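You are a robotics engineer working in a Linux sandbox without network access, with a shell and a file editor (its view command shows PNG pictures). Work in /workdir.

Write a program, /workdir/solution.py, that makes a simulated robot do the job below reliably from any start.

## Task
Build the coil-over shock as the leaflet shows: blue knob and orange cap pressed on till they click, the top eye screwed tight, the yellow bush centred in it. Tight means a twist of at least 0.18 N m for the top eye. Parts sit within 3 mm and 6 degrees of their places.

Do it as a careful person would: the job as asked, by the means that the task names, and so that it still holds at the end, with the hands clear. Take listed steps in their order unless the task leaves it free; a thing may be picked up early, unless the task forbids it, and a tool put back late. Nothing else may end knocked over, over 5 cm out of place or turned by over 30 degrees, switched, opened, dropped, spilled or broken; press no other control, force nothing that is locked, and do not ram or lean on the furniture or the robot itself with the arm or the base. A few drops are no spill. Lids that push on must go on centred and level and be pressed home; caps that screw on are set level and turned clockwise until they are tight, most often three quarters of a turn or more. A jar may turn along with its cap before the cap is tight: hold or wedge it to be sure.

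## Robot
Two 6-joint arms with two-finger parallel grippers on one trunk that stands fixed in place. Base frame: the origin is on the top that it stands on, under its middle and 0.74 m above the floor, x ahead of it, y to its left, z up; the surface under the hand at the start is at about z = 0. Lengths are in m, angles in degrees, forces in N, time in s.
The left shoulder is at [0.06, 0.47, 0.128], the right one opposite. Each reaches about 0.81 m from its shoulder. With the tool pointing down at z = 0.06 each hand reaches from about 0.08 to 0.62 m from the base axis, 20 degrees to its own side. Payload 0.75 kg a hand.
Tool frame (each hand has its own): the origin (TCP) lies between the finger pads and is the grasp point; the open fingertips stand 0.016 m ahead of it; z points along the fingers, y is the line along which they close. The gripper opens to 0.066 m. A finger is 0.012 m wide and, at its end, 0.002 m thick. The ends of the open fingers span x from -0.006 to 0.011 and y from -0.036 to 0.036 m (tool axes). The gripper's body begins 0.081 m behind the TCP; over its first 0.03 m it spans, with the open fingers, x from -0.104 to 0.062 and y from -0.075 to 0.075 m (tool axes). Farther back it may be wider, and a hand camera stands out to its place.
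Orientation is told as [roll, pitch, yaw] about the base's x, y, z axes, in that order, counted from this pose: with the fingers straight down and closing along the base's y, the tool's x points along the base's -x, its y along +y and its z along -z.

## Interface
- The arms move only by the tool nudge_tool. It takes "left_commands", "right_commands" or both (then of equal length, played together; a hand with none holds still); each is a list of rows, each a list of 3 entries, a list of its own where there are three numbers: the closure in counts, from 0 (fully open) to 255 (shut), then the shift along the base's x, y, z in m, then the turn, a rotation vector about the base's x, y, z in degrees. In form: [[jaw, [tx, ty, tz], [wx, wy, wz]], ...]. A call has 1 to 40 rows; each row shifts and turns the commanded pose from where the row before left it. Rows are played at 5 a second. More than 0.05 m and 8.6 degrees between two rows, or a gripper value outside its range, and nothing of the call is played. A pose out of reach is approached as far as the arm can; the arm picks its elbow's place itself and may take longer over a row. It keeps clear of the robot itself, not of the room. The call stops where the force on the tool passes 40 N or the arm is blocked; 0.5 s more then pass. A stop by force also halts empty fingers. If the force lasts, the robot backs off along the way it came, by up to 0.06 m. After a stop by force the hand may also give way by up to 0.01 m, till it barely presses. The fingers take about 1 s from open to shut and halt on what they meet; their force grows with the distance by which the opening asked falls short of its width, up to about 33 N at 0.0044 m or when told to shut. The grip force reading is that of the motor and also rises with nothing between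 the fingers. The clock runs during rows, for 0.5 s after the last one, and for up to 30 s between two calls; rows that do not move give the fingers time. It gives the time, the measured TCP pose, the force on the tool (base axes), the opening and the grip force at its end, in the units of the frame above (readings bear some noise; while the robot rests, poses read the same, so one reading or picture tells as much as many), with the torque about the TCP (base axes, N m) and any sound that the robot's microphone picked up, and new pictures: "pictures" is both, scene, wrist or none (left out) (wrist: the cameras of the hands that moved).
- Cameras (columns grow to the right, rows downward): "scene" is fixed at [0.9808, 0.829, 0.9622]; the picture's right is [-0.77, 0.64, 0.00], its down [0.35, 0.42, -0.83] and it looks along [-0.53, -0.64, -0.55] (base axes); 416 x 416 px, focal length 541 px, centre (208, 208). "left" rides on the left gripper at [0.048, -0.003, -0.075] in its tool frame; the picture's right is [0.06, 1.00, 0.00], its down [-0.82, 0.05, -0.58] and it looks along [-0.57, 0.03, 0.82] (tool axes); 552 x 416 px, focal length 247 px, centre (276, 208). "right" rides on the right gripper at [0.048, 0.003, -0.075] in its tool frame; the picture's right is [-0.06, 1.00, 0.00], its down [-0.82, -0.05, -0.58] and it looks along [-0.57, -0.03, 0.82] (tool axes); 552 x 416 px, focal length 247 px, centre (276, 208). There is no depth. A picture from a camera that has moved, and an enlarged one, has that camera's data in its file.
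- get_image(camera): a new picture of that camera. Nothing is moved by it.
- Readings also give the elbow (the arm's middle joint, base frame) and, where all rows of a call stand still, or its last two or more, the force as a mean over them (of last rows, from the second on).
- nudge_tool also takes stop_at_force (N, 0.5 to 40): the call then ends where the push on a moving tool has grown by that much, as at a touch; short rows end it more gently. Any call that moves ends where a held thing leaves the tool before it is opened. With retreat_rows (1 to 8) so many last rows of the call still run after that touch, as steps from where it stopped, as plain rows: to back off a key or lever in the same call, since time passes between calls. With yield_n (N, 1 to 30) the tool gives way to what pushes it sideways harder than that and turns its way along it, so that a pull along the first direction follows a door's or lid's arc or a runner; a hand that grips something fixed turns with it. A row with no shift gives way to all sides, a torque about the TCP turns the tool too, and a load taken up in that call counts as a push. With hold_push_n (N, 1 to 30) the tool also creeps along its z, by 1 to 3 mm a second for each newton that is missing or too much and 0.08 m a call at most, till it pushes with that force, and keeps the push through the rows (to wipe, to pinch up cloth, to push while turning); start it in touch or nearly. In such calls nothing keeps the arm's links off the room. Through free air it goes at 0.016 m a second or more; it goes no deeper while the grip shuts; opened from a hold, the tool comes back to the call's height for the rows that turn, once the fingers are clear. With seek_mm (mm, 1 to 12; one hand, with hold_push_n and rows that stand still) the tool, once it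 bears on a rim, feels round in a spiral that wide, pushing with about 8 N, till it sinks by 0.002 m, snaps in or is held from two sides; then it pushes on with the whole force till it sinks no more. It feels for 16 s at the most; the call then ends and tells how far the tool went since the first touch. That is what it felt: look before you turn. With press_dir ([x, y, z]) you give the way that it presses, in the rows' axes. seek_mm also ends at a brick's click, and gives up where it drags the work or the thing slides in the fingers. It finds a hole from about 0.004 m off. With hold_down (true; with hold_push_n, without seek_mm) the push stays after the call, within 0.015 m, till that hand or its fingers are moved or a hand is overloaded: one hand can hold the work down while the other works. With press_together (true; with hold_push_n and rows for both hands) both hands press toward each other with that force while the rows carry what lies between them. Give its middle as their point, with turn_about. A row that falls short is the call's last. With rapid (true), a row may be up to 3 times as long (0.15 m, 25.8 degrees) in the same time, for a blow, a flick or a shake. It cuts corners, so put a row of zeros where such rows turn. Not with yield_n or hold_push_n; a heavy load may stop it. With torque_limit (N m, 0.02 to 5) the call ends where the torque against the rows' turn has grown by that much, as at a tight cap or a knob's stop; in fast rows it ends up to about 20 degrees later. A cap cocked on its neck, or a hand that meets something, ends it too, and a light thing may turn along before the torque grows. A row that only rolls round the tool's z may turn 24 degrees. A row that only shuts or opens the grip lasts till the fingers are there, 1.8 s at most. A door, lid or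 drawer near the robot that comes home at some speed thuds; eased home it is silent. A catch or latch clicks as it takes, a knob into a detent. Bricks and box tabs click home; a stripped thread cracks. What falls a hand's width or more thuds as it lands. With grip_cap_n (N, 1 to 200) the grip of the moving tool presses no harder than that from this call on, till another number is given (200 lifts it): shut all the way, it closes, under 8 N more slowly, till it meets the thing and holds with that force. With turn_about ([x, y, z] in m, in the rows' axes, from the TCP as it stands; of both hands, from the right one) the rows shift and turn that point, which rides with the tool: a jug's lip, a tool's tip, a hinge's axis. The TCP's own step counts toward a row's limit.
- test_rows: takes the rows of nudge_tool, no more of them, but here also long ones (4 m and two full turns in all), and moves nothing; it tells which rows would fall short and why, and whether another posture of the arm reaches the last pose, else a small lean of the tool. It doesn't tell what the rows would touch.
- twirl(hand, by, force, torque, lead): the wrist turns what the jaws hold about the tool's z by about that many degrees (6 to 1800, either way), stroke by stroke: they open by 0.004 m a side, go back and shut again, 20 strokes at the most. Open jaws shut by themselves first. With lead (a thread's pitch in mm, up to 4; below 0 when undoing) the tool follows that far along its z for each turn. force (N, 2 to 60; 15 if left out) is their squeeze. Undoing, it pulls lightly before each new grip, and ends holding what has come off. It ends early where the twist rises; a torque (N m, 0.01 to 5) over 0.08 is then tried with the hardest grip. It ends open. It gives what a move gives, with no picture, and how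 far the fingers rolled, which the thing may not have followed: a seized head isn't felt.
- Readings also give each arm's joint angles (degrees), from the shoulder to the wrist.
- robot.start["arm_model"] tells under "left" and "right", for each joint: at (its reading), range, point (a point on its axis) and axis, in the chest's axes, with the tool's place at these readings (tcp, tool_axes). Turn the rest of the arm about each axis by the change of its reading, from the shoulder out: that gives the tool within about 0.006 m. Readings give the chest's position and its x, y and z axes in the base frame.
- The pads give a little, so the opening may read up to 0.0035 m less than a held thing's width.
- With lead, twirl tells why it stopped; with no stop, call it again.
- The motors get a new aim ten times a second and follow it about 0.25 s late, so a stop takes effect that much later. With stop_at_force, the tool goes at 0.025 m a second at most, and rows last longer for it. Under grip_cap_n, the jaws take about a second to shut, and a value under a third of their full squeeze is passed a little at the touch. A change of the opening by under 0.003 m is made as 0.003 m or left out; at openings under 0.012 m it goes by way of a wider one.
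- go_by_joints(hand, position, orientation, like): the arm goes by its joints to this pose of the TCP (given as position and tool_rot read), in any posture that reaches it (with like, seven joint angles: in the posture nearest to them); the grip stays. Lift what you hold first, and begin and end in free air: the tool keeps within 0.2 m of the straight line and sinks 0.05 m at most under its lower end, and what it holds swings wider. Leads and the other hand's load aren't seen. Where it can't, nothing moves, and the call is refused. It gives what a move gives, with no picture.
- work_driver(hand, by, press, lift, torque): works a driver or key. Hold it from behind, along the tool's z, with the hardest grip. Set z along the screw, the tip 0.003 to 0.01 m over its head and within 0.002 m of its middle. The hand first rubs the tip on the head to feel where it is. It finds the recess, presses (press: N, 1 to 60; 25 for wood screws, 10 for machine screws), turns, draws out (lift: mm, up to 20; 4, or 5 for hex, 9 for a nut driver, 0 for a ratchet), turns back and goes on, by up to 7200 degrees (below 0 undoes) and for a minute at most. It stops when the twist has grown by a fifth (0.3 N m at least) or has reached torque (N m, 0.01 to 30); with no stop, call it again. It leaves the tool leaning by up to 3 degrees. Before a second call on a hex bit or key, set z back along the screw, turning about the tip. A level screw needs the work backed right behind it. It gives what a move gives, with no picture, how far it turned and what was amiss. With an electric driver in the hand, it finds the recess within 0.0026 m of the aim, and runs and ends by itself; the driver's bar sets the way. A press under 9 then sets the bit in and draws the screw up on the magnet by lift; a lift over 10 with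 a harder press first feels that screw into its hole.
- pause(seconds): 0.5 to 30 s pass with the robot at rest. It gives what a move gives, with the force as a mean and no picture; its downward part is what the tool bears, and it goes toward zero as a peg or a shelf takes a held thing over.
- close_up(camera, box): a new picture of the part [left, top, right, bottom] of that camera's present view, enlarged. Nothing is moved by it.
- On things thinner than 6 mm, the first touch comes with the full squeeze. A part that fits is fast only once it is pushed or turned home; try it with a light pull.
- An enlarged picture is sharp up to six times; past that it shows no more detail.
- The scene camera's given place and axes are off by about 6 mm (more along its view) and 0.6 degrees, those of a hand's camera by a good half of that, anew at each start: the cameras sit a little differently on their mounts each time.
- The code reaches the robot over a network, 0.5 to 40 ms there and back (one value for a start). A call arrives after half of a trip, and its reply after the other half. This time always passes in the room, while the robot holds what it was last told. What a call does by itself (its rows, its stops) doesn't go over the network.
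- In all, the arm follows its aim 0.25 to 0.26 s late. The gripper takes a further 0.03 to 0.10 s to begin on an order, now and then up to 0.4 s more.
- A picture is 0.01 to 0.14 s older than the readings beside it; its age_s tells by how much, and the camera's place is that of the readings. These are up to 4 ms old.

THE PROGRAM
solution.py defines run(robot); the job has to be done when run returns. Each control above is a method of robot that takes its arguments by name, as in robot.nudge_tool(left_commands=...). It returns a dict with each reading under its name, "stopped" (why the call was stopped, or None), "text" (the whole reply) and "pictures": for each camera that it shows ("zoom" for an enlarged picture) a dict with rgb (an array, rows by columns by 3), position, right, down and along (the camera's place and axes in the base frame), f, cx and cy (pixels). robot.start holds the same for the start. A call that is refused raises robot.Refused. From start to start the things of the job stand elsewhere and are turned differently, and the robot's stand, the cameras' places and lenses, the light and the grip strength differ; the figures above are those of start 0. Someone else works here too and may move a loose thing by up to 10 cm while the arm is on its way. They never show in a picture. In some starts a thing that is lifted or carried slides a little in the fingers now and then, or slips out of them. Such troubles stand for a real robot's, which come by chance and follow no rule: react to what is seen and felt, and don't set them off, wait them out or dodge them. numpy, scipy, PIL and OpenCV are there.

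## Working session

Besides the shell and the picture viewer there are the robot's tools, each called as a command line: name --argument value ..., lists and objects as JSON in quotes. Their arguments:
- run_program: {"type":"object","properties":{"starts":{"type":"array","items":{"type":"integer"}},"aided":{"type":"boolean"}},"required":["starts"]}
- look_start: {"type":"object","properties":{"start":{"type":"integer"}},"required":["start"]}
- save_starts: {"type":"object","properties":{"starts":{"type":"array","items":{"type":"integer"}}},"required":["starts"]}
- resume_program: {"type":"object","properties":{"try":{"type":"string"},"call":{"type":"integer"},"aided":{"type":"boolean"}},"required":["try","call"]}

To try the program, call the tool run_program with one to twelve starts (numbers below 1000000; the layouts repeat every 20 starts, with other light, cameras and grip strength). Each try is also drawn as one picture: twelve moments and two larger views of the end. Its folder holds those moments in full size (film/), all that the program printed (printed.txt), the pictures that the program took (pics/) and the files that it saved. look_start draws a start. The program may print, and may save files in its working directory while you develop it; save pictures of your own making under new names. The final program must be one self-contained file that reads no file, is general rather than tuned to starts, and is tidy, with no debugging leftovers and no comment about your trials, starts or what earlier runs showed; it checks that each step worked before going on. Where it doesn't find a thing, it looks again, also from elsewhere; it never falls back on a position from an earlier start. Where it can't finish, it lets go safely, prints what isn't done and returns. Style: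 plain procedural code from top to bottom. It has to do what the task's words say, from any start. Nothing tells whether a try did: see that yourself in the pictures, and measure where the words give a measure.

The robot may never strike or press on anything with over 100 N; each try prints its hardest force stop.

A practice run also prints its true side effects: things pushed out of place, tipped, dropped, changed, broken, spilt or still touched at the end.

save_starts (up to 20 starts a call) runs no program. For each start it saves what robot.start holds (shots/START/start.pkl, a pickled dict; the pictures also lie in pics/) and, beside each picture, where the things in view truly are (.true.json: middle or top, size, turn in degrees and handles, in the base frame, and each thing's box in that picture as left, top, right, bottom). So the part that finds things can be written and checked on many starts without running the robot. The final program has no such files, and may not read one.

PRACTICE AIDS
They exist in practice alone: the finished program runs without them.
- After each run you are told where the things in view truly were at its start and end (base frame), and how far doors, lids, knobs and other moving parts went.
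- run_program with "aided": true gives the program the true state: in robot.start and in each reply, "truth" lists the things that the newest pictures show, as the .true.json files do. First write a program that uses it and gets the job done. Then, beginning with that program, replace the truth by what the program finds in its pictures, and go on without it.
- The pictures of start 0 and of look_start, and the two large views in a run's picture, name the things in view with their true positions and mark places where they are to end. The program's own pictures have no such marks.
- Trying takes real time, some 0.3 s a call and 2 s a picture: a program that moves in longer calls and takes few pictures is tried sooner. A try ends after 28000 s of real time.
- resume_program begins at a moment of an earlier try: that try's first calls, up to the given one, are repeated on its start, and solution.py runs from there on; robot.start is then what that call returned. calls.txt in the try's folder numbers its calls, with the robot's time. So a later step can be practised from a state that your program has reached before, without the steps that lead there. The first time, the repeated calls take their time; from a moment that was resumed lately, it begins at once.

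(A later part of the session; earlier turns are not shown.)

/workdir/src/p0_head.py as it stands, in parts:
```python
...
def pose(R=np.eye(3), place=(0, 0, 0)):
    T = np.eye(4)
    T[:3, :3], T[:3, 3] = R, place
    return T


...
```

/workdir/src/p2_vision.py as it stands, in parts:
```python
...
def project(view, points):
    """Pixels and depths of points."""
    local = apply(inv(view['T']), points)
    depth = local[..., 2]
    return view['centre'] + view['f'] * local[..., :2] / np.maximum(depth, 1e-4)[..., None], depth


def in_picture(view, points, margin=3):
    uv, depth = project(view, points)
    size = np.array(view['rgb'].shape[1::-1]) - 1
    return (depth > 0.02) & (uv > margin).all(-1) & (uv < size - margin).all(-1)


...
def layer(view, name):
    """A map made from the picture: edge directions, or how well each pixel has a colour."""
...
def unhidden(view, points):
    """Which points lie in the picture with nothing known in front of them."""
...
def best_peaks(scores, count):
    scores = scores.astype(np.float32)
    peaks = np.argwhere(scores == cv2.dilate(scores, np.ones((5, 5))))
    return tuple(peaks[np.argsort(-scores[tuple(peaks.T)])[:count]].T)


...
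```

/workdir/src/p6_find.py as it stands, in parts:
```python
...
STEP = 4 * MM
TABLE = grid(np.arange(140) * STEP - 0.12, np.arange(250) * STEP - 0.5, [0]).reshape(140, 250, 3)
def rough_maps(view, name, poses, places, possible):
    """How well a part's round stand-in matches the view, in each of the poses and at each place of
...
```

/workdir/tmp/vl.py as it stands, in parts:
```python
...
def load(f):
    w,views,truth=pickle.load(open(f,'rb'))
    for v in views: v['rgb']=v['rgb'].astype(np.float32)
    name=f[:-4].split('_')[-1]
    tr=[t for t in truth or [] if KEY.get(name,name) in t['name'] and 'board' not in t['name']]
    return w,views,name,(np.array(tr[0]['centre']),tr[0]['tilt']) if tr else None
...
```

```bash
cd /workdir && cat src/p8a*.py src/p8b*.py src/p9*.py
```

```text
# ---------------------------------------------------------------------------------------------
# Mounting the parts
# ---------------------------------------------------------------------------------------------

# How parts are pushed home: the fingers' tilts to the part's axis, their opening, its length.
PUSHES = dict(knob=((25, 35, 10), 0, 15 * MM), cap=((35, 45), 22 * MM, 12 * MM),
              bush=((-60, -70, -48), 10 * MM, 32 * MM))


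def carry_pose(w, hand, level, azimuth, aside=(0, 0, 0)):
    """The tool's pose that has the held part at a level of its way."""
    return tool_on(seat_of(w, w[hand]['held'], level) @ pose(place=aside), hold_of(w, hand), azimuth)


def held_offset(w, hand):
    """The held part's foot as seen from level 0 of its way."""
    return inv(seat_of(w, w[hand]['held'], 0)) @ tool(w, hand) @ hold_of(w, hand)


def is_threaded(w, name, T):
    """Whether a part at T is around, or close above, what it goes on."""
    if name == 'bush' and 'eye' not in w['mounted']:
        return False
    offset = apply(inv(seat_of(w, name, 0)), middle_of(name, T))
    return norm(offset[:2]) < 0.02 and 0 < offset[2] - PARTS[name]['level'] < 0.25


def observe(w, hand):
    """See how the held part and the jig stand to each other. False if the part isn't seen."""
    if load_lost(w[hand]):
        return False
    loosen_grip(w, 0.7, 1.5)
    seen = False
    for view in (look(w, hand), look(w, 'scene', held_pose(w, hand)[:3, 3] - 0.03 * UP, 0.09)):
        seen |= view['camera'] == hand and sight_held(w, hand, view)
        sight_jig(w, view, 2, screens(w, jig=False))
        if 'eye' in w['mounted']:
            sight_eye(w, view)
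    seen |= sight_held(w, hand, view)
    note('observed', held_offset(w, hand)[:3, 3] * 1e3, held_offset(w, hand)[:2, 2] / DEG)
    return seen


def lower(w, hand, level, azimuth, step):
    """Take the held part along its way. Gives how far its foot stays above the level."""
    slide(w, hand, carry_pose(w, hand, level, azimuth), step)
    note('lowered', level, held_offset(w, hand)[:3, 3] * 1e3, w[hand]['force'])
    return held_offset(w, hand)[2, 3] - level


def wiggle(w, hand, level, azimuth):
    """Feel round in a spiral, bearing on lightly."""
    path = [w[hand]['q']]
    for turn in np.linspace(0, 2.5, 21):
        aside = rz(2 * np.pi * turn)[:, 0] * min(1 + turn, 2.5, 8 * (2.5 - turn)) * MM
        path.append(joints_for(w, hand, carry_pose(w, hand, level, azimuth, aside), path[-1]))
    note('WIGGLE')
    follow(w, hand, path[1:])


def pass_ledge(w, hand, azimuth):
    """Get the held part past the place where its way gets narrow."""
    ledge = PARTS[w[hand]['held']]['ledge']
    for _ in range(4):
        settle(w, hand, carry_pose(w, hand, ledge + 5 * MM, azimuth), 1.5 * MM)
        if not observe(w, hand):
            return False
        settle(w, hand, carry_pose(w, hand, ledge + 5 * MM, azimuth), 0.7 * MM)
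        if lower(w, hand, ledge - 5 * MM, azimuth, 0.002) > 2.5 * MM:
            wiggle(w, hand, ledge - 5 * MM, azimuth)
        observe(w, hand)
        if held_offset(w, hand)[2, 3] < ledge - 2.5 * MM:
            return True
    return False


def top_of_way(name):
    return {'knob': STEM_TOP, 'bush': 0.01}.get(name, ROD_TIP) + 0.02


def plan_way(w, hand, name):
    """The azimuth in which the held part goes on, and the level at which it is let go; or None."""
    part, hold = PARTS[name], hold_of(w, hand)
    tips = apply(inv(hold), FINGERTIP)[:, 2].min()
    end = max(part['rest'], (0.012 if name == 'bush' else part['level']) - tips)
    plans = []
    for side in (0, np.pi) if name == 'bush' else (0,):
        plan = plan_descent(dict(w, side=side), hand, name, hold, top_of_way(name), end,
                            part['width'] + 0.011)
        plans += [(*plan, side)] if plan else []
    note('descent', name, end, plans)
    if plans:
        _, azimuth, end, w['side'] = min(plans)
        return azimuth, end
    return None


def thread_on(w, hand, name):
    """Take the held part along its way as far as it goes unforced, and leave it there."""
    note_step(w, 'held' + name)
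    for _ in range(3):
        way = plan_way(w, hand, name)
        if not way:
            return False
        azimuth, end = way
        start = carry_pose(w, hand, top_of_way(name), azimuth)
        miss = gap(start, tool(w, hand))
        if norm(miss[:3]) < 0.02 and norm(miss[3:]) < 15 * DEG:
            break
        if not (travel(w, hand, start) and observe(w, hand)):
            return False
    if not pass_ledge(w, hand, azimuth):
        if not load_lost(w[hand]):
            lower(w, hand, top_of_way(name), azimuth, 0.005)
        return False
    now = held_offset(w, hand)[2, 3]
    for level in np.linspace(now, end + 0.006, int(max(0, now - end) / 0.016) + 1)[1:]:
        if lower(w, hand, level, azimuth, 0.004) > 5 * MM:
            wiggle(w, hand, level, azimuth)
        if held_offset(w, hand)[2, 3] > level + 5 * MM or load_lost(w[hand]):
            break
    else:
        lower(w, hand, end, azimuth, 0.002)
    put_on_record(w, name, let_go(w, hand))
    return True


def put_on_record(w, name, T):
    """Count a part as mounted, turned about its axis as T is."""
    seat = seat_of(w, name, PARTS[name]['rest'])
    spin = heading((inv(seat) @ T @ LEADING_END[name])[:3, 0])
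    w['mounted'][name] = seat @ pose(rz(spin)) @ inv(LEADING_END[name])


def height_seen(w, hand, name, rises):
    """How far above its home a mounted part is, looked for so far above where it should be, by
    the scene camera and the hand's. None if it isn't seen on its axis."""
    seat = seat_of(w, name)
    turn = np.kron(np.eye(2), seat[:3, :3])
    doubt = 6 if name == 'bush' or len(rises) > 1 else 3
    slack = spread([1, 1, doubt], [doubt - 1, doubt - 1, 15 * (name in STAND_IN) + 0.01])
    starts = [shifted(w['mounted'][name], rise * seat[:3, 2]) for rise in rises]
    middle = starts[len(starts) // 2][:3, 3] + PARTS[name]['height'] / 2 * UP
    seen = []
    for view, trust in ((look(w, 'scene', middle, 0.08), 3), (look(w, hand), 1)):
        refresh(w, view, screens(w, but=[name]))
        found = best_of(sight(w, view, SHAPE[name], lambda x: T, turn @ slack @ turn.T, 4)
                        for T in starts)
        show(w, view, 'mounted ' + name, SHAPE[name], found, convincing(found))
        if convincing(found) and found['rank'] > 0.8:
            offset = inv(seat) @ found['T'] @ LEADING_END[name]
            sideways = norm(np.cross(unit(middle - view['T'][:3, 3]), seat[:3, 2]))
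            if norm(offset[:2, 3]) < 5 * MM and lean(offset) < 20 * DEG:
                seen.append((offset[2, 3], trust * sideways ** 2 * found['rank'] ** 2))
    note('measured', name, np.array([height for height, _ in seen]) * 1e3)
    if not seen:
        return None
    heights, weights = np.array(seen).T
    return np.average(heights, weights=weights * (abs(heights - heights[weights.argmax()]) < 4 * MM))


def measure(w, hand, name):
    """How far above its home a mounted part is. Where it doesn't show at once, it is looked for
    all along its way, and with the hand out of the picture. None if it isn't seen."""
    way = np.arange(0, max(PARTS[name]['ledge'] - PARTS[name]['rest'], 0) + 0.012, 0.01)
    miss = height_seen(w, hand, name, [0])
    if miss is None:
        miss = height_seen(w, hand, name, way)
    if miss is None and park(w, hand):
        miss = height_seen(w, hand, name, way)
    return miss


def plan_push(w, name, level):
    """The hand, its hold and its azimuth that push a part home from a level best, or None."""
    tilts, width, length = PUSHES[name]
    home, plans = PARTS[name]['level'], []
    for hand in HANDS:
        for rank, tilt in enumerate(tilts):
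            hold = inv(grasp_pose(length * UP, 0, tilt * DEG, 0))
            plan = plan_descent(w, hand, name, hold, level + 0.025, home, width)
            if plan and plan[2] < home + MM:
                cost = plan[0] + 0.1 * rank + 0.3 * (hand != w[PARTS[name]['arm']])
                plans.append((cost, hand, hold, plan[1]))
    note('push plans', [(round(p[0], 2), p[1]) for p in plans])
    return min(plans, key=lambda plan: plan[0])[1:] if plans else None


def approach(w, name, level):
    """Bring the fingertips close to the rear end of a mounted part whose foot is at a level. Gives
    the hand, and a function from the part's level to the tool's pose that touches it; or None."""
    plan = plan_push(w, name, level)
    if not plan:
        return None
    hand, hold, azimuth = plan

    def touching(at):
        return tool_on(seat_of(w, name, at), hold, azimuth)

    set_jaws(w, hand, PUSHES[name][1])
    if not travel(w, hand, touching(level + 0.025)):
        return None
    view = look(w, hand)
    sight_jig(w, view, 2, screens(w, jig=False))
    if name == 'bush':
        sight_eye(w, view)
    return (hand, touching) if settle(w, hand, touching(level + 0.007)) else None


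def press(w, hand, touching, rest):
    """Bear down on a part ever harder till it clicks, and draw back. False with no click."""
    clicks = w['clicks']
    slide(w, hand, touching(rest), 0.002)
    q, push = w[hand]['q'], np.zeros(6)
    while w['clicks'] == clicks and w[hand]['force'][2] < 31 and push[2] > -45:
        push[:3] += [*np.clip(w[hand]['force'][:2] / 3, -2, 2), -5]
        if not follow(w, hand, 2 * [q], push):
            break
        note('pressed', push[:3], tool(w, hand)[:3, 3] * 1e3, w[hand]['force'])
    follow(w, hand, 3 * [w[hand]['q']])
    slide(w, hand, touching(rest + 0.01))
    slide(w, hand, backed(tool(w, hand), 0.03, 0.005))
    return w['clicks'] > clicks


def press_home(w, name):
    """Press on the knob, or on the cap either side of the rod. True once it has clicked home."""
    for _ in range(4):
        ready = approach(w, name, PARTS[name]['rest'])
        if ready and press(w, *ready, PARTS[name]['rest']):
            miss = measure(w, ready[0], name)
            return miss is not None and abs(miss) < 2.8 * MM
    return False


def centre_bush(w, hand, miss):
    """Push the bush along the eye, from either side, till it sticks out alike on both."""
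    home = PARTS['bush']['level']
    for _ in range(7):
        if miss is None or abs(miss) < 1.5 * MM:
            break
        if miss < 0:
            w['side'] += np.pi
        w['mounted']['bush'] = seat_of(w, 'bush', home + abs(miss)) @ inv(LEADING_END['bush'])
        ready = approach(w, 'bush', home + abs(miss))
        if not ready:
            w['side'] += np.pi * (miss < 0)
            continue
        hand, touching = ready
        axis, end = seat_of(w, 'bush')[:3, 2], touching(home + 0.9 * MM)
        give = ((axis @ jacobian(hand, w[hand]['q'])[:3]) ** 2 / STIFFNESS).sum()
        force = 0
        for _ in range(25):
            slide(w, hand, end, 0.0015, np.r_[-force * axis, 0, 0, 0])
            short = gap(tool(w, hand), end)[:3] @ axis
            note('pushed', force, short * 1e3, give * 1e3, w[hand]['force'])
            force += 0.6 * short / give
            if short < 0.7 * MM or force > 30:
                break
        w['mounted']['bush'] = seat_of(w, 'bush') @ inv(LEADING_END['bush'])
        slide(w, hand, touching(home + 0.012))
        slide(w, hand, backed(tool(w, hand), 0.025))
        miss = measure(w, hand, 'bush')
    return miss is not None and abs(miss) < 2.5 * MM
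# ---------------------------------------------------------------------------------------------
# Screwing the eye tight
# ---------------------------------------------------------------------------------------------

PITCH = 1.2 * MM
TIGHT = 0.4  # N m as read, of which the wrist's friction takes about 0.1
AROUND_EYE = 52 * MM
ABOVE_EYE = 36 * MM


def sight_eye(w, view, yaws=None):
    """Correct the model by the mounted eye. With yaws to try, find how it is turned, and how far
    down it is, as well. False if the view doesn't show it."""
    T = w['mounted']['eye']
    refresh(w, view, screens(w, but=['eye']) + screens(w, jig=False, but=w['mounted']))

    def turned(yaw):
        return lambda x: pose(rz(yaw) @ T[:3, :3], [*jig_pose(x)[:2, 3], T[2, 3]])

    slack = spread(0.3, [0.3, 0.3, 1.5]) if yaws is None else spread([0.3, 0.3, 2], [0.5, 0.5, 15])
    found = best_of(sight(w, view, SHAPE['eye'], turned(yaw), slack, 2)
                    for yaw in ([0] if yaws is None else yaws))
    show(w, view, 'eye', SHAPE['eye'], found, convincing(found))
    if convincing(found):
        seen = learn(w, view, found)
        if yaws is None:
            seen = nudged(T, 0.5 * gap(seen, T) * [0, 0, 0, 0, 0, 1])
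        w['mounted']['eye'] = pose(rz(heading(seen[:3, 0])), place_of(w, 'eye', seen[2, 3]))
        note('eye at', seen[2, 3] * 1e3, wrap(heading(seen[:3, 0]) - w['x'][SLOT['jig']][2], np.pi) / DEG)
    return convincing(found)


def look_at_eye(w):
    view = look(w, 'scene', place_of(w, 'eye') + 0.02 * UP, 0.05)
    return sight_eye(w, view, np.arange(0, 180, 30) * DEG)


def wrench_pose(w, azimuth, tilt, level):
    """The tool's pose with the fingers on the eye's ring, when the eye's foot is at this level."""
    return pose(facing(azimuth, tilt), place_of(w, 'eye', level + 0.036 - 0.004 * np.sin(tilt)))


def plan_strokes(w, hand):
    """The least tilt at which the arm, well bent, can turn the eye, and how far in one stroke."""
    radial = heading(place_of(w, 'eye') - SHOULDER[hand])
    for tilt, span in np.array([(0, 180), (8, 90), (14, 90), (20, 90), (28, 90), (35, 90)]) * DEG:
        poses = [wrench_pose(w, radial + side * (span / 2 + 15 * DEG), tilt, PARTS['eye']['rest'])
                 for side in (-1, 0, 1)]
        joints = [posture(hand, backed(T, ABOVE_EYE + 2 * MM), w['x']) for T in poses]
        if all(q is not None and q[2] > 28 * DEG for q in joints):
            break
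    return radial, tilt, span


def swivel(w, hand, start, end, tilt, level, **options):
    """Take the tool round the rod's axis from one azimuth to another."""
    path = [w[hand]['q']]
    for azimuth in np.linspace(start, end, int(abs(end - start) / (6.5 * DEG)) + 2)[1:]:
        path.append(joints_for(w, hand, wrench_pose(w, azimuth, tilt, level), path[-1]))
    return follow(w, hand, path[1:], **options)


def twist_home(w, hand, radial, tilt, level):
    """Turn on by small steps while the twist rises. True once it stays at the full twist."""
    start, firm = azimuth_of(w, hand, radial), 0
    for step in range(1, 25):
        swivel(w, hand, start - (step - 1) * 1.5 * DEG, start - step * 1.5 * DEG, tilt, level)
        twist = w[hand]['torque'][2]
        note('twist', step, w[hand]['q'][5] / DEG, w[hand]['force'], w[hand]['torque'], w[hand]['width'])
        firm += twist > TIGHT
        if firm == 2 or twist > 1.3 * TIGHT or (step > 5 and twist < 0.4 * TIGHT):
            break
    return twist > TIGHT


def screw_eye(w):
    """Turn the eye clockwise, stroke by stroke, till it is tight."""
    hand, other = sorted(HANDS, key=lambda hand: norm(place_of(w, 'eye') - SHOULDER[hand]))
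    park(w, other)
    radial, tilt, span = plan_strokes(w, hand)
    note('strokes', hand, tilt / DEG, span / DEG)

    def first_from(azimuth):
        return radial + 15 * DEG + wrap(azimuth - radial - 15 * DEG, span)

    if not (look_at_eye(w) or look_at_eye(w)):
        return False
    level = w['mounted']['eye'][2, 3]
    start = first_from(heading(w['mounted']['eye'][:3, 0]))
    set_jaws(w, hand, AROUND_EYE)
    if not travel(w, hand, backed(wrench_pose(w, start, tilt, level), ABOVE_EYE)):
        return False
    for distance in (0.015, 0):
        sight_eye(w, look(w, hand))
        settle(w, hand, backed(wrench_pose(w, start, tilt, level), distance), 1.5 * MM)
    tight = False
    for _ in range(int(8 * 360 * DEG / span)):
        settle(w, hand, wrench_pose(w, start, tilt, level), 1.2 * MM, 4)
        if set_jaws(w, hand, 0) < 0.012:
            break
        end = radial - span / 2
        free = swivel(w, hand, start, end, tilt, level - PITCH * span / (2 * np.pi), torque_limit=0.1)
        now = azimuth_of(w, hand, radial)
        note('stroke', free, (start - now) / DEG, tool(w, hand)[:3, 3] * 1e3, w[hand]['force'], w[hand]['torque'], w[hand]['width'])
        level = max(PARTS['eye']['level'], level - PITCH * (start - now) / (2 * np.pi))
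        if not free or w[hand]['torque'][2] > 0.5 * TIGHT:
            tight = twist_home(w, hand, radial, tilt, level)
            now = azimuth_of(w, hand, radial)
        if tight:
            break
        set_jaws(w, hand, AROUND_EYE)
        start = first_from(now)
        swivel(w, hand, now, start, tilt, level)
    set_jaws(w, hand, AROUND_EYE)
    slide(w, hand, backed(tool(w, hand), ABOVE_EYE))
    park(w, hand)
    w['mounted']['eye'][2, 3] = level
    return look_at_eye(w) and tight and w['mounted']['eye'][2, 3] < PARTS['eye']['level'] + 2 * MM
# ---------------------------------------------------------------------------------------------
# The job
# ---------------------------------------------------------------------------------------------

def new_state(robot):
    w = dict(robot=robot, x=np.zeros(len(ERRORS)), doubt=np.diag(ERRORS ** 2), views={}, clicks=0,
             white={camera: np.array([150.0, 168, 175]) for camera in HANDS + ('scene',)},
             loose={}, mounted={}, board=pose(place=-UP), leaflet=0.15, side=0)
    w['to do'] = list(PARTS)
    for hand in HANDS:
        w[hand] = dict(jaw=0, bias=np.zeros(6), held=None, refused=[])
    take_readings(w, robot.start)
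    return w


def look_for_lost(w, hand):
    """Find the part that has left the fingers: on its axis, if it was lost there, or elsewhere."""
    name = w[hand]['held']
    set_jaws(w, hand, opening_for(name))
    T = let_go(w, hand)
    if is_threaded(w, name, T):
        put_on_record(w, name, T)
        if measure(w, hand, name) is not None:
            return
        del w['mounted'][name]
    find_again(w, name, T[:3, 3] * [1, 1, 0])


def put_on(w, name):
    """Fetch a part and put it on. It is set down for a better grip, or looked for, as need be."""
    tries, searches, cornered = 2, 0, False
    for _ in range(24):
        hand = holder(w)
        if name in w['mounted'] or searches == 4:
            break
        if hand and load_lost(w[hand]):
            look_for_lost(w, hand)
        elif hand and w[hand]['held'] == name and tries and (cornered or not has_slid(w, hand)):
            tries -= not thread_on(w, hand, name)
        elif hand:
            cornered = not set_down(w, hand)
        elif name not in w['loose']:
            searches += not find_again(w, name)
        else:
            plan = plan_fetch(w, name, w['loose'][name])
            tries = 2 if plan else 0
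            plan = plan or plan_staging(w, name)
            note('plan', name, tries, plan)
            if not (pick(w, name, plan) if plan else make_room(w, name)) and not holder(w):
                find_again(w, name, w['loose'].pop(name)[:3, 3])
    return name in w['mounted']


def fit_part(w, name):
    """One step of the leaflet. True if the part is seen, and heard or felt, to be home."""
    part, clicks = PARTS[name], w['clicks']
    hand = w[part['arm']]
    for _ in range(4):
        if not put_on(w, name):
            return False
        note_step(w, 'on' + name)
        miss = measure(w, hand, name)
        if miss is not None and name == 'bush':
            return centre_bush(w, hand, miss)
        if miss is None or part['level'] + miss > part['rest'] + (5 if name in PUSHES else 2.8) * MM:
            find_again(w, name, w['mounted'].pop(name)[:3, 3] * [1, 1, 0])
        elif name == 'eye':
            return screw_eye(w) or screw_eye(w)
        else:
            return name not in PUSHES or w['clicks'] > clicks or press_home(w, name)
    return False


def stand_clear(w):
    """Put down whatever is held, and take both hands away."""
    hand = holder(w)
    if hand and not load_lost(w[hand]) and not set_down(w, hand):
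        below = backed(tool(w, hand), 0, -held_pose(w, hand)[2, 3])
        follow(w, hand, line_to(w, hand, below, 0.005), stop_at_force=12)
    if holder(w):
        let_go(w, hand)
    for hand in HANDS:
        park(w, hand) or park(w, hand)


def assemble(w):
    while w['to do']:
        note_step(w, w['to do'][0])
        if not fit_part(w, w['to do'][0]):
            note('FAILED', w['to do'][0])
            break
        w['to do'].pop(0)


def run(robot):
    w = new_state(robot)
    try:
        find_parts(w, calibrate(w, survey(w)))
        assemble(w)
    except robot.Refused as refusal:
        print('The robot refused a call:', refusal)
    stand_clear(w)
    print('Not done: ' + ', '.join(w['to do']) if w['to do'] else 'The shock is built.')
```

```bash
cd /workdir && cat tmp/vl.py; echo ------; cat tmp/t14.py; echo -----; cat src/dev.py; echo ------; cat exp.py; echo -----; cat tmp/droplib.py; ls runs/038_start17 | head -50; ls runs/*/views_*survey* 
```

```text
import sys,glob,pickle,time; sys.path.insert(0,'/workdir')
from solution import *
import solution
KEY={'spring':'main spring','eye':'top eye','ring':'preload ring','bush':'eye bush'}
def load(f):
    w,views,truth=pickle.load(open(f,'rb'))
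    for v in views: v['rgb']=v['rgb'].astype(np.float32)
    name=f[:-4].split('_')[-1]
    tr=[t for t in truth or [] if KEY.get(name,name) in t['name'] and 'board' not in t['name']]
    return w,views,name,(np.array(tr[0]['centre']),tr[0]['tilt']) if tr else None
def files(pat,run='038'): return sorted(glob.glob('/workdir/runs/%s_start*/views_*%s.pkl'%(run,pat)))
def tag(f): return f.split('/')[-2][4:].replace('start','s')+':'+f.split('/')[-1][6:10]
------
exec(open('/workdir/tmp/vl.py').read())
solution.note=lambda *a:None
import re
run=sys.argv[2] if len(sys.argv)>2 else '038'
seen=set()
for f in files('close_*',run)[int(sys.argv[1])::2]:
    w,views,name,tr=load(f)
    c=int(f.split('/')[-1][6:10]); log=open(f.rsplit('/',1)[0]+'/log.txt').read()
    key=(f.split('/')[-2],name); n=sum(k[:2]==key for k in seen); seen.add(key+(c,))
    if n>=2: continue
    wide=[g for g in sorted(glob.glob(f.rsplit('/',1)[0]+'/views_*wide_%s.pkl'%name)) if g<f][-1]
    t=time.time(); w0,v0,_,_=load(wide); ms=[search(w0,name,v0,True,list(w0['loose'])),search_way(w0,name,v0)]; m0=max(ms,key=lambda m:m['score']); t1=time.time()
    d=lambda m:'%.2f %s %3d'%(m['score'],(middle_of(name,m['T'])*1e3).round().astype(int),lean(m['T'])/DEG) if m['score'] else '-'
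    m=closest_match(w,name,views,m0['T']) if m0['score'] else m0
    print(tag(f),name,'true',tr and ((tr[0]*1e3).astype(int).tolist(),tr[1]),'| wide',d(m0),'(%.2f) | close'%min(x['score'] for x in ms),d(m),'%d+%ds'%(t1-t,time.time()-t1),flush=True)
-----
# ---- development hooks ----
import os as _os, time as _time
np.set_printoptions(precision=2, suppress=True, linewidth=200)
_S = dict(t=0, n=0, calls=0, save=True)
_LOG = open('log.txt', 'a') if _os.path.basename(_os.getcwd()) != 'workdir' else None
_RAW = open('raw.txt', 'a') if _LOG else None
def note(*a):
    print('%6.1f c%d' % (_S['t'], _S['calls']), *[round(float(x), 4) if isinstance(x, (float, np.floating)) else x for x in a], file=_LOG, flush=True)
def note_reply(w, control, arguments, reply):
    _S['calls'] += 1; _S['t'] = reply.get('time_s', _S['t'])
    if _LOG: print('c%d' % _S['calls'], control, reply.get('text', '').replace('\n', ' | '), file=_RAW, flush=True)
    extra = [l for l in reply.get('text', '').split('\n') if l.strip() and not l.startswith(('left_', 'right_', 'time_s', 'chest', 'left joints', 'right joints', 'truth', 'stops so far')) and 'stops so far' not in l and 'joints allow' not in l]
    if control not in ('get_image', 'close_up') and (extra or reply.get('stopped')): note('REPLY', control, ' | '.join(extra)[:300])
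def overlay(view, items, scale=1.5):
    im = cv2.resize(view['rgb'].astype(np.uint8), None, fx=scale, fy=scale, interpolation=cv2.INTER_CUBIC)
    for shape, T, col in items:
        E = visible_edges(view, shape, T, 6.); uv = project(view, apply(T, E['points']))[0]
        for p in uv: cv2.circle(im, tuple(np.round(((p + .5) * scale - .5) * 16).astype(int).tolist()), 14, col, -1, cv2.LINE_AA, 4)
    return im
def show(w, view, name, shape, found, good):
    _S['n'] += 1
    note('  see#%d' % _S['n'], view['camera'], name, 'OK' if good else 'NO', *(('sc%.2f rk%.2f su%.1f n%d' % (found['score'], found['rank'], found['surprise'], found['count']), gap(found['T'], found['expected']) * [1e3, 1e3, 1e3, 57, 57, 57] if 'expected' in found else found['T'][:3, 3] * 1e3) if found else ()))
    if _S['save'] and name != 'fingers':
        _os.makedirs('see', exist_ok=True)
        im = overlay(view, [(shape, found['T'], (0, 255, 0) if good else (255, 0, 255))] if found else [])
        if view['camera'] in HANDS: im = im[::-1, ::-1]
        cv2.imwrite('see/%03d_%s.jpg' % (_S['n'], name.replace(' ', '_')), im[..., ::-1])
import pickle as _pickle
def note_step(w, name):
    note('======== STEP', name)
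    d = {k: v for k, v in w.items() if k != 'robot'}
    d['views'] = {c: dict(v, layers={}, rgb=v['rgb'].astype(np.uint8)) for c, v in w['views'].items()}
    _pickle.dump((d, dict(_S)), open('state_%s_%d.pkl' % (name, _S['calls']), 'wb'))
def note_views(w, name, views):
    d = {k: v for k, v in w.items() if k not in ('robot', 'views')}
    truth = w['robot'].get_image(camera='scene').get('truth') if _S.get('aided') else None
    if _LOG: _pickle.dump((d, [dict(v, layers={}, rgb=v['rgb'].astype(np.uint8)) for v in views], truth), open('views_%04d_%s.pkl' % (_S['calls'], name.replace(' ', '_')), 'wb'))
_run = run
def run(robot):
    f = '/workdir/resume.txt'; _S['aided'] = 'truth' in robot.start
    if robot.start.get('time_s', 0) > 0 and _os.path.exists(f):
        spec = open(f).read().split(); w, s = _pickle.load(open(spec[0], 'rb')); _S.update(s)
        w['robot'] = robot; take_readings(w, robot.start)
        if len(spec) > 1: return exec(open(spec[1]).read(), dict(globals(), w=w))
        assemble(w); return stand_clear(w)
    if _os.path.exists('/workdir/mode.txt'):
        w = new_state(robot); find_parts(w, calibrate(w, survey(w)))
        return exec(open(open('/workdir/mode.txt').read().strip()).read(), dict(globals(), w=w))
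    _run(robot)
------
exec(open('/workdir/tmp/droplib.py').read())
G=put_on.__globals__; KEY={'spring':'main spring','eye':'top eye','ring':'preload ring','bush':'eye bush'}
def truth_of(name):
    tr=[t for t in w['robot'].get_image(camera='scene').get('truth',[]) if KEY.get(name,name) in t.get('name','') and 'board' not in t['name']]
    return (np.array(tr[0]['centre'])*1e3, tr[0]['tilt']) if tr else None
count={}
def fake(w,hand,name):
    count[name]=count.get(name,0)+1
    if count[name]==1:
        if name in ('knob','seat','cap','perch') and R2.random()<0.6:
            set_down(w,hand); w['loose'][name]=turned_over(name,w['loose'][name]); note('FORCED FLIP',name); return True
        carry_and_drop(w,hand,name,0.1+0.5*R2.random()); return True
    note('RECOVERED',name); set_down(w,hand); w['mounted'][name]=w['loose'][name]; return True
G['thread_on']=fake
_fa=G['find_again']
def fa(w,name,spot=None):
    r=_fa(w,name,spot); T=w['loose'].get(name)
    note('CHECK',name,r and ((middle_of(name,T)*1e3).round(),round(lean(T)/DEG)),'TRUE',truth_of(name)); return r
G['find_again']=fa
for name in list(PARTS)[:-1]:
    note_step(w,name)
    if not put_on(w,name):
        note('FAILED',name,truth_of(name))
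        if holder(w): set_down(w,holder(w)) or let_go(w,holder(w))
    w['mounted'].pop(name,None)
    if name in w['loose'] and is_threaded(w,name,w['loose'][name]): break
-----
import time as _t
R2=np.random.default_rng(int(_t.time()*1e3)%100000)
def carry_and_drop(w,hand,name,frac=None):
    arm=w[hand]; way=plan_way(w,hand,name)
    park(w,HANDS[hand=='left'])
    path=route(w,hand,posture(hand,carry_pose(w,hand,top_of_way(name),way[0]),w['x']))
    qs=[q for a,b in zip([arm['q']]+path,path) for q in between(hand,a,b,0.04)]
    qs+=[qs[-1]]*2
    k=int((R2.random() if frac is None else frac)*len(qs)); k=min(max(k,1),len(qs)-1); rows=[]
    jaw=int(255*(1-min(OPEN,arm['width']+0.012)/OPEN))
    for i,q in enumerate(qs[:k+3]):
        for c in between(hand,arm['command'],q-sag(q),0.048):
            step=gap(chain(hand,c)[0],chain(hand,arm['command'])[0]); arm['command']=c
            rows.append([255 if i<k else jaw,step[:3].tolist(),(step[3:]/DEG).tolist()])
    for f in range(0,len(rows),40): call(w,'nudge_tool',**{hand+'_commands':rows[f:f+40]})
    at=(tool_pose(hand,qs[k],w['x'])@grip_pose(arm,w['x']))[:3,3]
    set_jaws(w,hand,0)
    note('DROPPED',name,round(k/len(qs),2),(at*1e3).round(), 'from post',round(norm(at[:2]-w['x'][44:46])*1e3))
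    return at
def get(w,name):
    for _ in range(4):
        if name not in w['loose'] and not find_again(w,name): return None
        plan=plan_fetch(w,name,w['loose'][name])
        if plan:
            if pick(w,name,plan): return plan['hand']
        else:
            plan=plan_staging(w,name)
            if plan and pick(w,name,plan) and set_down(w,plan['hand']): continue
        if holder(w): return None
        find_again(w,name,w['loose'].pop(name)[:3,3])
calls.txt
film
film.png
log.txt
pics
printed.txt
raw.txt
see
solution.py
state_cap_516.pkl
state_cone_1159.pkl
state_coupler_455.pkl
state_eye_1717.pkl
state_helper_394.pkl
state_knob_28.pkl
state_packer_1075.pkl
state_perch_1600.pkl
state_ring_202.pkl
state_seat_271.pkl
state_spring_1288.pkl
views_0028_survey.pkl
views_0060_wide_knob.pkl
views_0070_close_knob.pkl
views_0105_wide_knob.pkl
views_0114_close_knob.pkl
views_0144_wide_knob.pkl
views_0153_close_knob.pkl
views_0237_wide_ring.pkl
views_0249_close_ring.pkl
views_0329_wide_seat.pkl
views_0337_close_seat.pkl
views_0368_wide_seat.pkl
views_0376_close_seat.pkl
views_0427_wide_helper.pkl
views_0437_close_helper.pkl
views_0486_wide_coupler.pkl
views_0495_close_coupler.pkl
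views_0565_wide_cap.pkl
views_0573_close_cap.pkl
views_0610_wide_cap.pkl
views_0618_close_cap.pkl
views_0653_wide_cap.pkl
views_0661_close_cap.pkl
views_0694_wide_cap.pkl
views_0705_wide_cap.pkl
views_0716_close_cap.pkl
views_0723_close_cap.pkl
views_0735_wide_cap.pkl
views_0743_close_cap.pkl
views_0754_wide_cap.pkl
runs/038_start1/views_0027_survey.pkl
runs/038_start17/views_0028_survey.pkl
runs/038_start3/views_0027_survey.pkl
runs/038_start6/views_0028_survey.pkl
```

```bash
cd /workdir && ls -t tmp | head -30; ls old old/src_ctx6; nproc; free -g; cat build.py; grep -n "def search" -A45 old/src_ctx6/p6*.py | head -120
```

```text
e7.py
o2
o1
t14.py
e6.py
t13.py
e5.py
m.png
vl.py
e4.py
t12.py
t11.py
e3.py
e2.py
e1.py
droplib.py
slides.py
o.png
lg.sh
b.txt
a.txt
t16.py
st.py
t15.py
base.pkl
a.png
ed.py
h.txt
t10.py
m0.png
old:
src_ctx3
src_ctx5
src_ctx6

old/src_ctx6:
dev.py
p0_head.py
p1_shapes.py
p2_vision.py
p3_model.py
p4_motion.py
p5_plan.py
p6_find.py
p7_handle.py
p8a_mount.py
p8b_eye.py
p9_run.py
2
               total        used        free      shared  buff/cache   available
Mem:               3           0           3           0           0           3
Swap:              0           0           0
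import glob,re,sys
final='final' in sys.argv
parts=[open(f).read().rstrip('\n') for f in sorted(glob.glob('/workdir/src/p*.py'))]
s='\n\n\n'.join(parts)+'\n'
if final: s=re.sub(r'(?m)^\s*?( +)(note|note_\w+|show)\(.*\)\n','',s)
else: s+='\n\n'+open('/workdir/src/dev.py').read()
compile(s,'solution.py','exec')
open('/workdir/solution.py','w').write(s)
print(len(s.split('\n')),'lines; long:',[i+1 for i,l in enumerate(s.split('\n')) if len(l)>100][:20] if final else '')
import ast,builtins
tree=ast.parse(s); top={n.name for n in tree.body if isinstance(n,ast.FunctionDef)}
glob_=set(top)|{x.id for n in tree.body if not isinstance(n,ast.FunctionDef) for x in ast.walk(n) if isinstance(x,ast.Name) and isinstance(x.ctx,ast.Store)}|{(a.asname or a.name) for n in tree.body if isinstance(n,(ast.Import,ast.ImportFrom)) for a in n.names}|set(dir(builtins))
used={x.id for x in ast.walk(tree) if isinstance(x,ast.Name) and isinstance(x.ctx,ast.Load)}
for f in tree.body:
    if isinstance(f,ast.FunctionDef):
        loc={x.id for x in ast.walk(f) if isinstance(x,ast.Name) and isinstance(x.ctx,ast.Store)}|{a.arg for a in ast.walk(f) if isinstance(a,ast.arg)}|{x.name for x in ast.walk(f) if isinstance(x,(ast.FunctionDef,ast.ExceptHandler)) and x is not f}
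        called={x.func.id for x in ast.walk(f) if isinstance(x,ast.Call) and isinstance(x.func,ast.Name)}
        if loc&top&called: print('SHADOW',f.name,loc&top&called)
        und={x.id for x in ast.walk(f) if isinstance(x,ast.Name)}-loc-glob_
        if und: print('UNDEFINED',f.name,und)
if final: print('unused:',(glob_-set(dir(builtins)))-used)
163:def search(w, name, views, footing):
164-    """The pose of a loose part that the views agree on best, or None."""
165-    yaws = STAND_IN[name][1] if name in STAND_IN else None
166-    around = dict(surroundings(w, [name]), leaflet=1, board=pose(place=UP))
167-    peaks = []
168-    for level, possible in footing:
169-        scores = match_map(views, name, level, possible)
170-        for i, j in zip(*best_peaks(scores, 12)):
171-            if scores[i, j] > 0 and room_for(around, TABLE[i, j:j + 1], False) > 4 * MM:
172-                peaks.append((scores[i, j], TABLE[i, j] + level * UP))
173-    best = (None, 0.9)
174-    peaks.sort(key=lambda peak: -peak[0])
175-    for rough, foot in peaks[:3]:
176-        if rough < 0.6 * peaks[0][0]:
177-            break
178-        middle = foot[None] + UP * PARTS[name]['height'] / 2
179-        good = [view for view in views if unhidden(view, middle)[0]]
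180-        good.sort(key=lambda view: norm(view['T'][:3, 3] - foot) / view['f'])
181-        fits = [sight_standing(w, view, name, pose(place=foot), 4, yaws) for view in good[:3]]
182-        fits = sorted(filter(None, fits), key=lambda found: -found['rank'])[:2]
183-        score = np.mean([found['rank'] for found in fits]) if fits else 0
184-        score -= 0.3 * (1 - rough / peaks[0][0])
185-        note('  candidate', name, foot, rough, score, [round(f['score'], 2) for f in fits])
186-        if score > best[1]:
187-            T = fits[0]['T']
188-            best = (pose(rz(heading(T[:3, 0])), [*T[:2, 3], foot[2]]), score)
189-    note('found', name, best[1], best[0] is not None and best[0][:3, 3] * 1e3)
190-    return best[0]
191-
192-
193-def find_parts(w, views):
194-    """Find all the loose parts, the most striking first, and how far off the leaflet must be."""
195-    views = [refresh(w, view, screens(w)) for view in views]
196-    w['board'] = find_board(views)
197-    note('board', w['board'][:3, 3] * 1e3, heading(w['board'][:3, 0]) / DEG)
198-    w['loose'] = {name: w['board'] @ pose(place=peg) for name, peg in PEGS.items()}
199-    for name in ('spring', 'cap', 'ring', 'helper', 'knob', 'cone', 'coupler', 'perch'):
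200-        T = search(w, name, views, footings(w, name)[:1])
201-        if T is not None:
202-            w['loose'][name] = T
203-    feet = apply(inv(jig_pose(w['x'])), [T[:3, 3] for T in w['loose'].values()])
204-    w['leaflet'] = max(0.15, feet[:, 1].max() + 0.06)
205-
206-
207-def look_closely(w, hand, name):
208-    """Bring a loose part's pose up to date with the hand's camera. False if it isn't there."""
```

```bash
cd /workdir && grep -n "perch" runs/038_start17/log.txt | head -30 | cut -c1-200; grep -n "found" runs/038_start17/log.txt | head -10 | cut -c1-160
cat > tmp/t17.py <<'E'
exec(open('/workdir/tmp/vl.py').read())
w,views,truth=pickle.load(open('/workdir/runs/038_start17/views_0028_survey.pkl','rb'))
for v in views: v['rgb']=v['rgb'].astype(np.float32)
print([(t['name'],np.round(np.array(t['centre'])*1e3)) for t in truth if 'perch' in t['name']])
P=np.array([0.136,-0.329,0.0065]); tiles=[]
for v in views:
    uv,d=project(v,P)
    print(v['camera'],uv.round(),in_picture(v,P[None]),unhidden(v,P[None]),v['white'].round())
    if in_picture(v,P[None])[0]:
        im=cv2.getRectSubPix(v['rgb'].astype(np.uint8),(120,120),tuple(map(float,uv)))
        t=cv2.getRectSubPix((layer(v,'pale')*255).astype(np.uint8),(120,120),tuple(map(float,uv)))
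        tiles.append(cv2.resize(np.vstack([im,np.dstack([t]*3)]),None,fx=2,fy=2))
cv2.imwrite('/workdir/tmp/o.png',np.hstack(tiles)[...,::-1])
E
python3 tmp/t17.py
```

```text
99:  21.6 c28      agree perch [0.42 0.43 0.44] [ 47.69 -68.57   6.58] 0.0235
100:  21.6 c28      agree perch [0.37 0.36 0.42] [ 50.43 -74.07   6.43] 0.007
101:  21.6 c28   candidate perch [ 48.  -76.    6.5] 3.0572 0.4368
102:  21.6 c28      agree perch [0.44 0.53 0.47] [ 80.08 339.05   6.6 ] 0.0204
103:  21.6 c28      agree perch [0.47 0.47 0.46] [ 80.22 335.6    6.42] 0.0116
104:  21.6 c28   candidate perch [ 80.  336.    6.5] 3.0557 0.4989
105:  21.6 c28      agree perch [0.36 0.3  0.43] [338.66   7.87   6.54] 0.0104
106:  21.6 c28      agree perch [0.41 0.34 0.38] [336.48  10.31   6.5 ] 0.0091
107:  21.6 c28   candidate perch [336.    8.    6.5] 2.9617 0.3858
108:  21.6 c28 found perch 0.4989 [ 80.08 339.05   0.  ]
1937:2326.8 c1600 ======== STEP perch
1948:2335.2 c1612      agree perch [0.65 0.48 0.71] [ 53.16 338.68   4.63] 179.5552
1949:2335.2 c1612      agree perch [0.73 0.56 0.79] [ 48.03 339.83   6.32] 9.8435
1950:2335.2 c1612      agree perch [0.68 0.36 0.67] [ 50.65 337.78   3.46] 178.5111
1951:2335.2 c1612      agree perch [0.62 0.53 0.57] [ 53.57 341.64   7.89] 1.9411
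1952:2335.2 c1612   candidate perch [ 52.  340.    6.5] 1.9893 0.7586
1953:2335.2 c1612      agree perch [0.22 0.43 0.53] [ 93.56 313.61  20.59] 1.6764
1954:2335.2 c1612      agree perch [0.3  0.57 0.47] [ 91.74 311.8   18.25] 179.3525
1955:2335.2 c1612      agree perch [0.48 0.57 0.29] [ 90.93 311.88  18.32] 178.6237
1956:2335.2 c1612      agree perch [0.48 0.57 0.27] [ 91.13 313.04  19.61] 1.3093
1957:2335.2 c1612   candidate perch [ 92.  312.   18.5] 1.908 0.5148
1958:2335.2 c1612      agree perch [0.63 0.48 0.61] [ 60.07 310.93  17.11] 5.1698
1959:2335.2 c1612      agree perch [0.67 0.51 0.65] [ 59.14 311.41  18.08] 3.1594
1960:2335.2 c1612      agree perch [0.57 0.4  0.64] [ 61.04 312.36  18.82] 177.497
1961:2335.2 c1612      agree perch [0.62 0.52 0.67] [ 57.15 312.96  20.51] 178.0679
1962:2335.2 c1612   candidate perch [ 60.  312.   18.5] 1.88 0.643
1963:2335.2 c1612      agree perch [0.25 0.3  0.68] [129.45 -91.25 269.5 ] 22.7572
1964:2335.2 c1612      agree perch [0.29 0.45 0.62] [136.64 -95.53 257.41] 16.0255
1965:2335.2 c1612      agree perch [0.26 0.32 0.54] [118.26 -86.09 259.32] 6.9373
1966:2335.2 c1612      agree perch [0.28 0.33 0.54] [116.76 -88.37 261.86] 7.8923
74:  21.6 c28 found spring 1.2149 [  17.7  -329.06    0.  ]
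78:  21.6 c28 found cap 1.6469 [330.61  56.38   0.  ]
82:  21.6 c28 found ring 1.5687 [ 295.96 -327.03    0.  ]
86:  21.6 c28 found helper 1.5887 [ 184.97 -213.07    0.  ]
90:  21.6 c28 found knob 1.6158 [ 222.76 -117.63    0.  ]
94:  21.6 c28 found cone 1.3494 [ 241.3  -403.63    0.  ]
98:  21.6 c28 found coupler 1.6051 [232.07 247.14   0.  ]
108:  21.6 c28 found perch 0.4989 [ 80.08 339.05   0.  ]
154: 103.1 c70 found again knob 1.5123 (array([ 130.38, -209.59,   12.84]), np.float64(89.83687664219148))
197: 159.9 c114 found again knob 1.5898 (array([ 239.9 , -147.98,    7.5 ]), np.float64(180.0))
[('top perch', array([ 136., -329.,    7.]))]
left [241. 422.] [False] [False] [180. 199. 206.]
scene [  3. 460.] [False] [False] [195. 217. 226.]
left [256. 173.] [ True] [False] [171. 189. 196.]
right [ 385. -211.] [False] [False] [179. 194. 201.]
left [213. 283.] [ True] [ True] [169. 187. 194.]
left [200. 268.] [ True] [ True] [183. 202. 210.]
scene [ 87. 299.] [ True] [ True] [195. 217. 226.]
right [ 88. -98.] [False] [False] [189. 205. 212.]
right [235.  93.] [ True] [ True] [176. 189. 195.]
right [292.  55.] [ True] [ True] [168. 182. 187.]
right [  -55. -1623.] [False] [False] [183. 197. 204.]
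```

View /workdir/tmp/o.png

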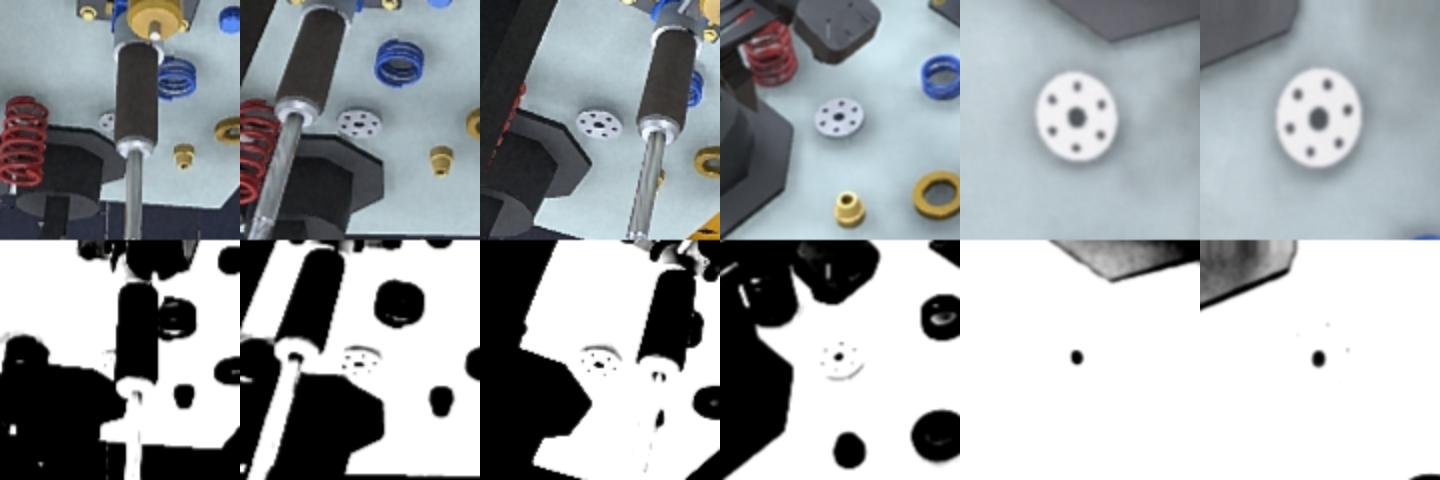

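```bash
cd /workdir && cat > tmp/t17.py <<'E'
exec(open('/workdir/tmp/vl.py').read())
w,views,truth=pickle.load(open('/workdir/runs/038_start17/views_0028_survey.pkl','rb'))
for v in views: v['rgb']=v['rgb'].astype(np.float32)
maps=np.array([rough_maps(v,'perch',[pose()],TABLE,np.ones(TABLE.shape[:2],bool))[0] for v in views])
S=maps.sum(0)
def at(x,y):
    i,j=int(round((x+.12)/STEP)),int(round((y+.5)/STEP)); sub=S[i-2:i+3,j-2:j+3]; a,b=np.unravel_index(sub.argmax(),sub.shape); return maps[:,i-2+a,j-2+b].round(2),sub.max().round(2)
for p in ((.136,-.329),(.048,-.076),(.08,.336),(.336,.008)): print(p,*at(*p))
for i,j in zip(*best_peaks(S,25)): print((TABLE[i,j,:2]*1e3).round(),S[i,j].round(2),end=' | ')
cv2.imwrite('/workdir/tmp/o.png',cv2.resize(np.clip(S/4*255,0,255).astype(np.uint8),None,fx=4,fy=4))
E
python3 tmp/t17.py; grep -n "def match_map" -B28 -A8 old/src_ctx6/p6*.py
```

```text
(0.136, -0.329) [0.   0.   0.   0.   0.29 0.22 0.27 0.   0.79 0.87 0.  ] 2.45
(0.048, -0.076) [0.2  0.38 0.2  0.43 0.   0.31 0.45 0.36 0.42 0.28 0.  ] 3.04
(0.08, 0.336) [0.26 0.52 0.   0.56 0.   0.   0.44 0.62 0.3  0.   0.39] 3.09
(0.336, 0.008) [0.27 0.   0.33 0.32 0.29 0.44 0.14 0.51 0.34 0.   0.33] 2.96
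[  4. 164.] 3.57 | [ 80. 336.] 3.09 | [ 48. -76.] 3.04 | [336.   8.] 2.96 | [332.  56.] 2.88 | [ 216. -116.] 2.74 | [ 160. -168.] 2.68 | [92. 84.] 2.6 | [ 336. -284.] 2.59 | [ 56. 336.] 2.56 | [ 180. -216.] 2.56 | [ 192. -208.] 2.54 | [ 336. -372.] 2.48 | [ 136. -328.] 2.45 | [ 200. -160.] 2.44 | [216. -76.] 2.43 | [ 292. -320.] 2.3 | [ 84. 220.] 2.29 | [ 84. 136.] 2.16 | [  72. -340.] 2.16 | [216.  -8.] 2.14 | [ 88. 124.] 2.13 | [52. 76.] 2.1 | [336. -52.] 2.05 | [188. -36.] 2.04 | 98-    w['near'], w['far'] = HANDS if np.sin(w['x'][SLOT['jig']][2]) < 0 else HANDS[::-1]
99-    return [scene, closer] + look_around(w, w['near']) + look_around(w, w['far'])
100-
101-
102-STEP = 4 * MM
103-TABLE = grid(np.arange(140) * STEP - 0.12, np.arange(250) * STEP - 0.5, [0]).reshape(140, 250, 3)
104-
105-
106-def rough_map(view, shape, places, possible):
107-    """How well a round shape matches the view at each place of a grid; 0 where it is hidden."""
108-    scores = np.zeros(places.shape[:2])
109-    top = UP * shape[0]['profile'][:, 1].max()
110-    seen = possible & unhidden(view, (places + top).reshape(-1, 3)).reshape(scores.shape)
111-    near = cv2.dilate(layer(view, shape[0]['colour']), np.ones((21, 21)))
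112-    tinted = seen & (sample(near, project(view, places + top)[0]) > 0.4)
113-    for i, j in grid(range(0, len(places), 20), range(0, places.shape[1], 20), [0])[:, :2]:
114-        tile = np.s_[int(i):int(i) + 20, int(j):int(j) + 20]
115-        feet = places[tile][tinted[tile]]
116-        if len(feet):
117-            T = pose(place=feet[norm(feet - feet.mean(0)).argmin()])
118-            edges = visible_edges(dict(view, screens=[]), shape, T)
119-            if len(edges['points']) > 10:
120-                uv = project(view, feet[:, None] + edges['points'])[0]
121-                normals = picture_edges(view, edges, T)[1]
122-                scores[tile][tinted[tile]] = support(view, edges, normals, uv, 'coarse')
123-    return np.where(seen, scores - 0.2, 0)
124-
125-
126:def match_map(views, name, level, possible=True):
127-    """How well the views show a part standing on this level, at each place over the table."""
128-    shape = STAND_IN.get(name, [SHAPE[name]])[0]
129-    return sum(rough_map(view, shape, TABLE + level * UP, possible) for view in views)
130-
131-
132-def find_board(views):
133-    """The pose of the board on whose pegs four of the parts are kept."""
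134-    maps = {name: match_map(views, name, peg[2]).astype(np.float32) for name, peg in PEGS.items()}
```

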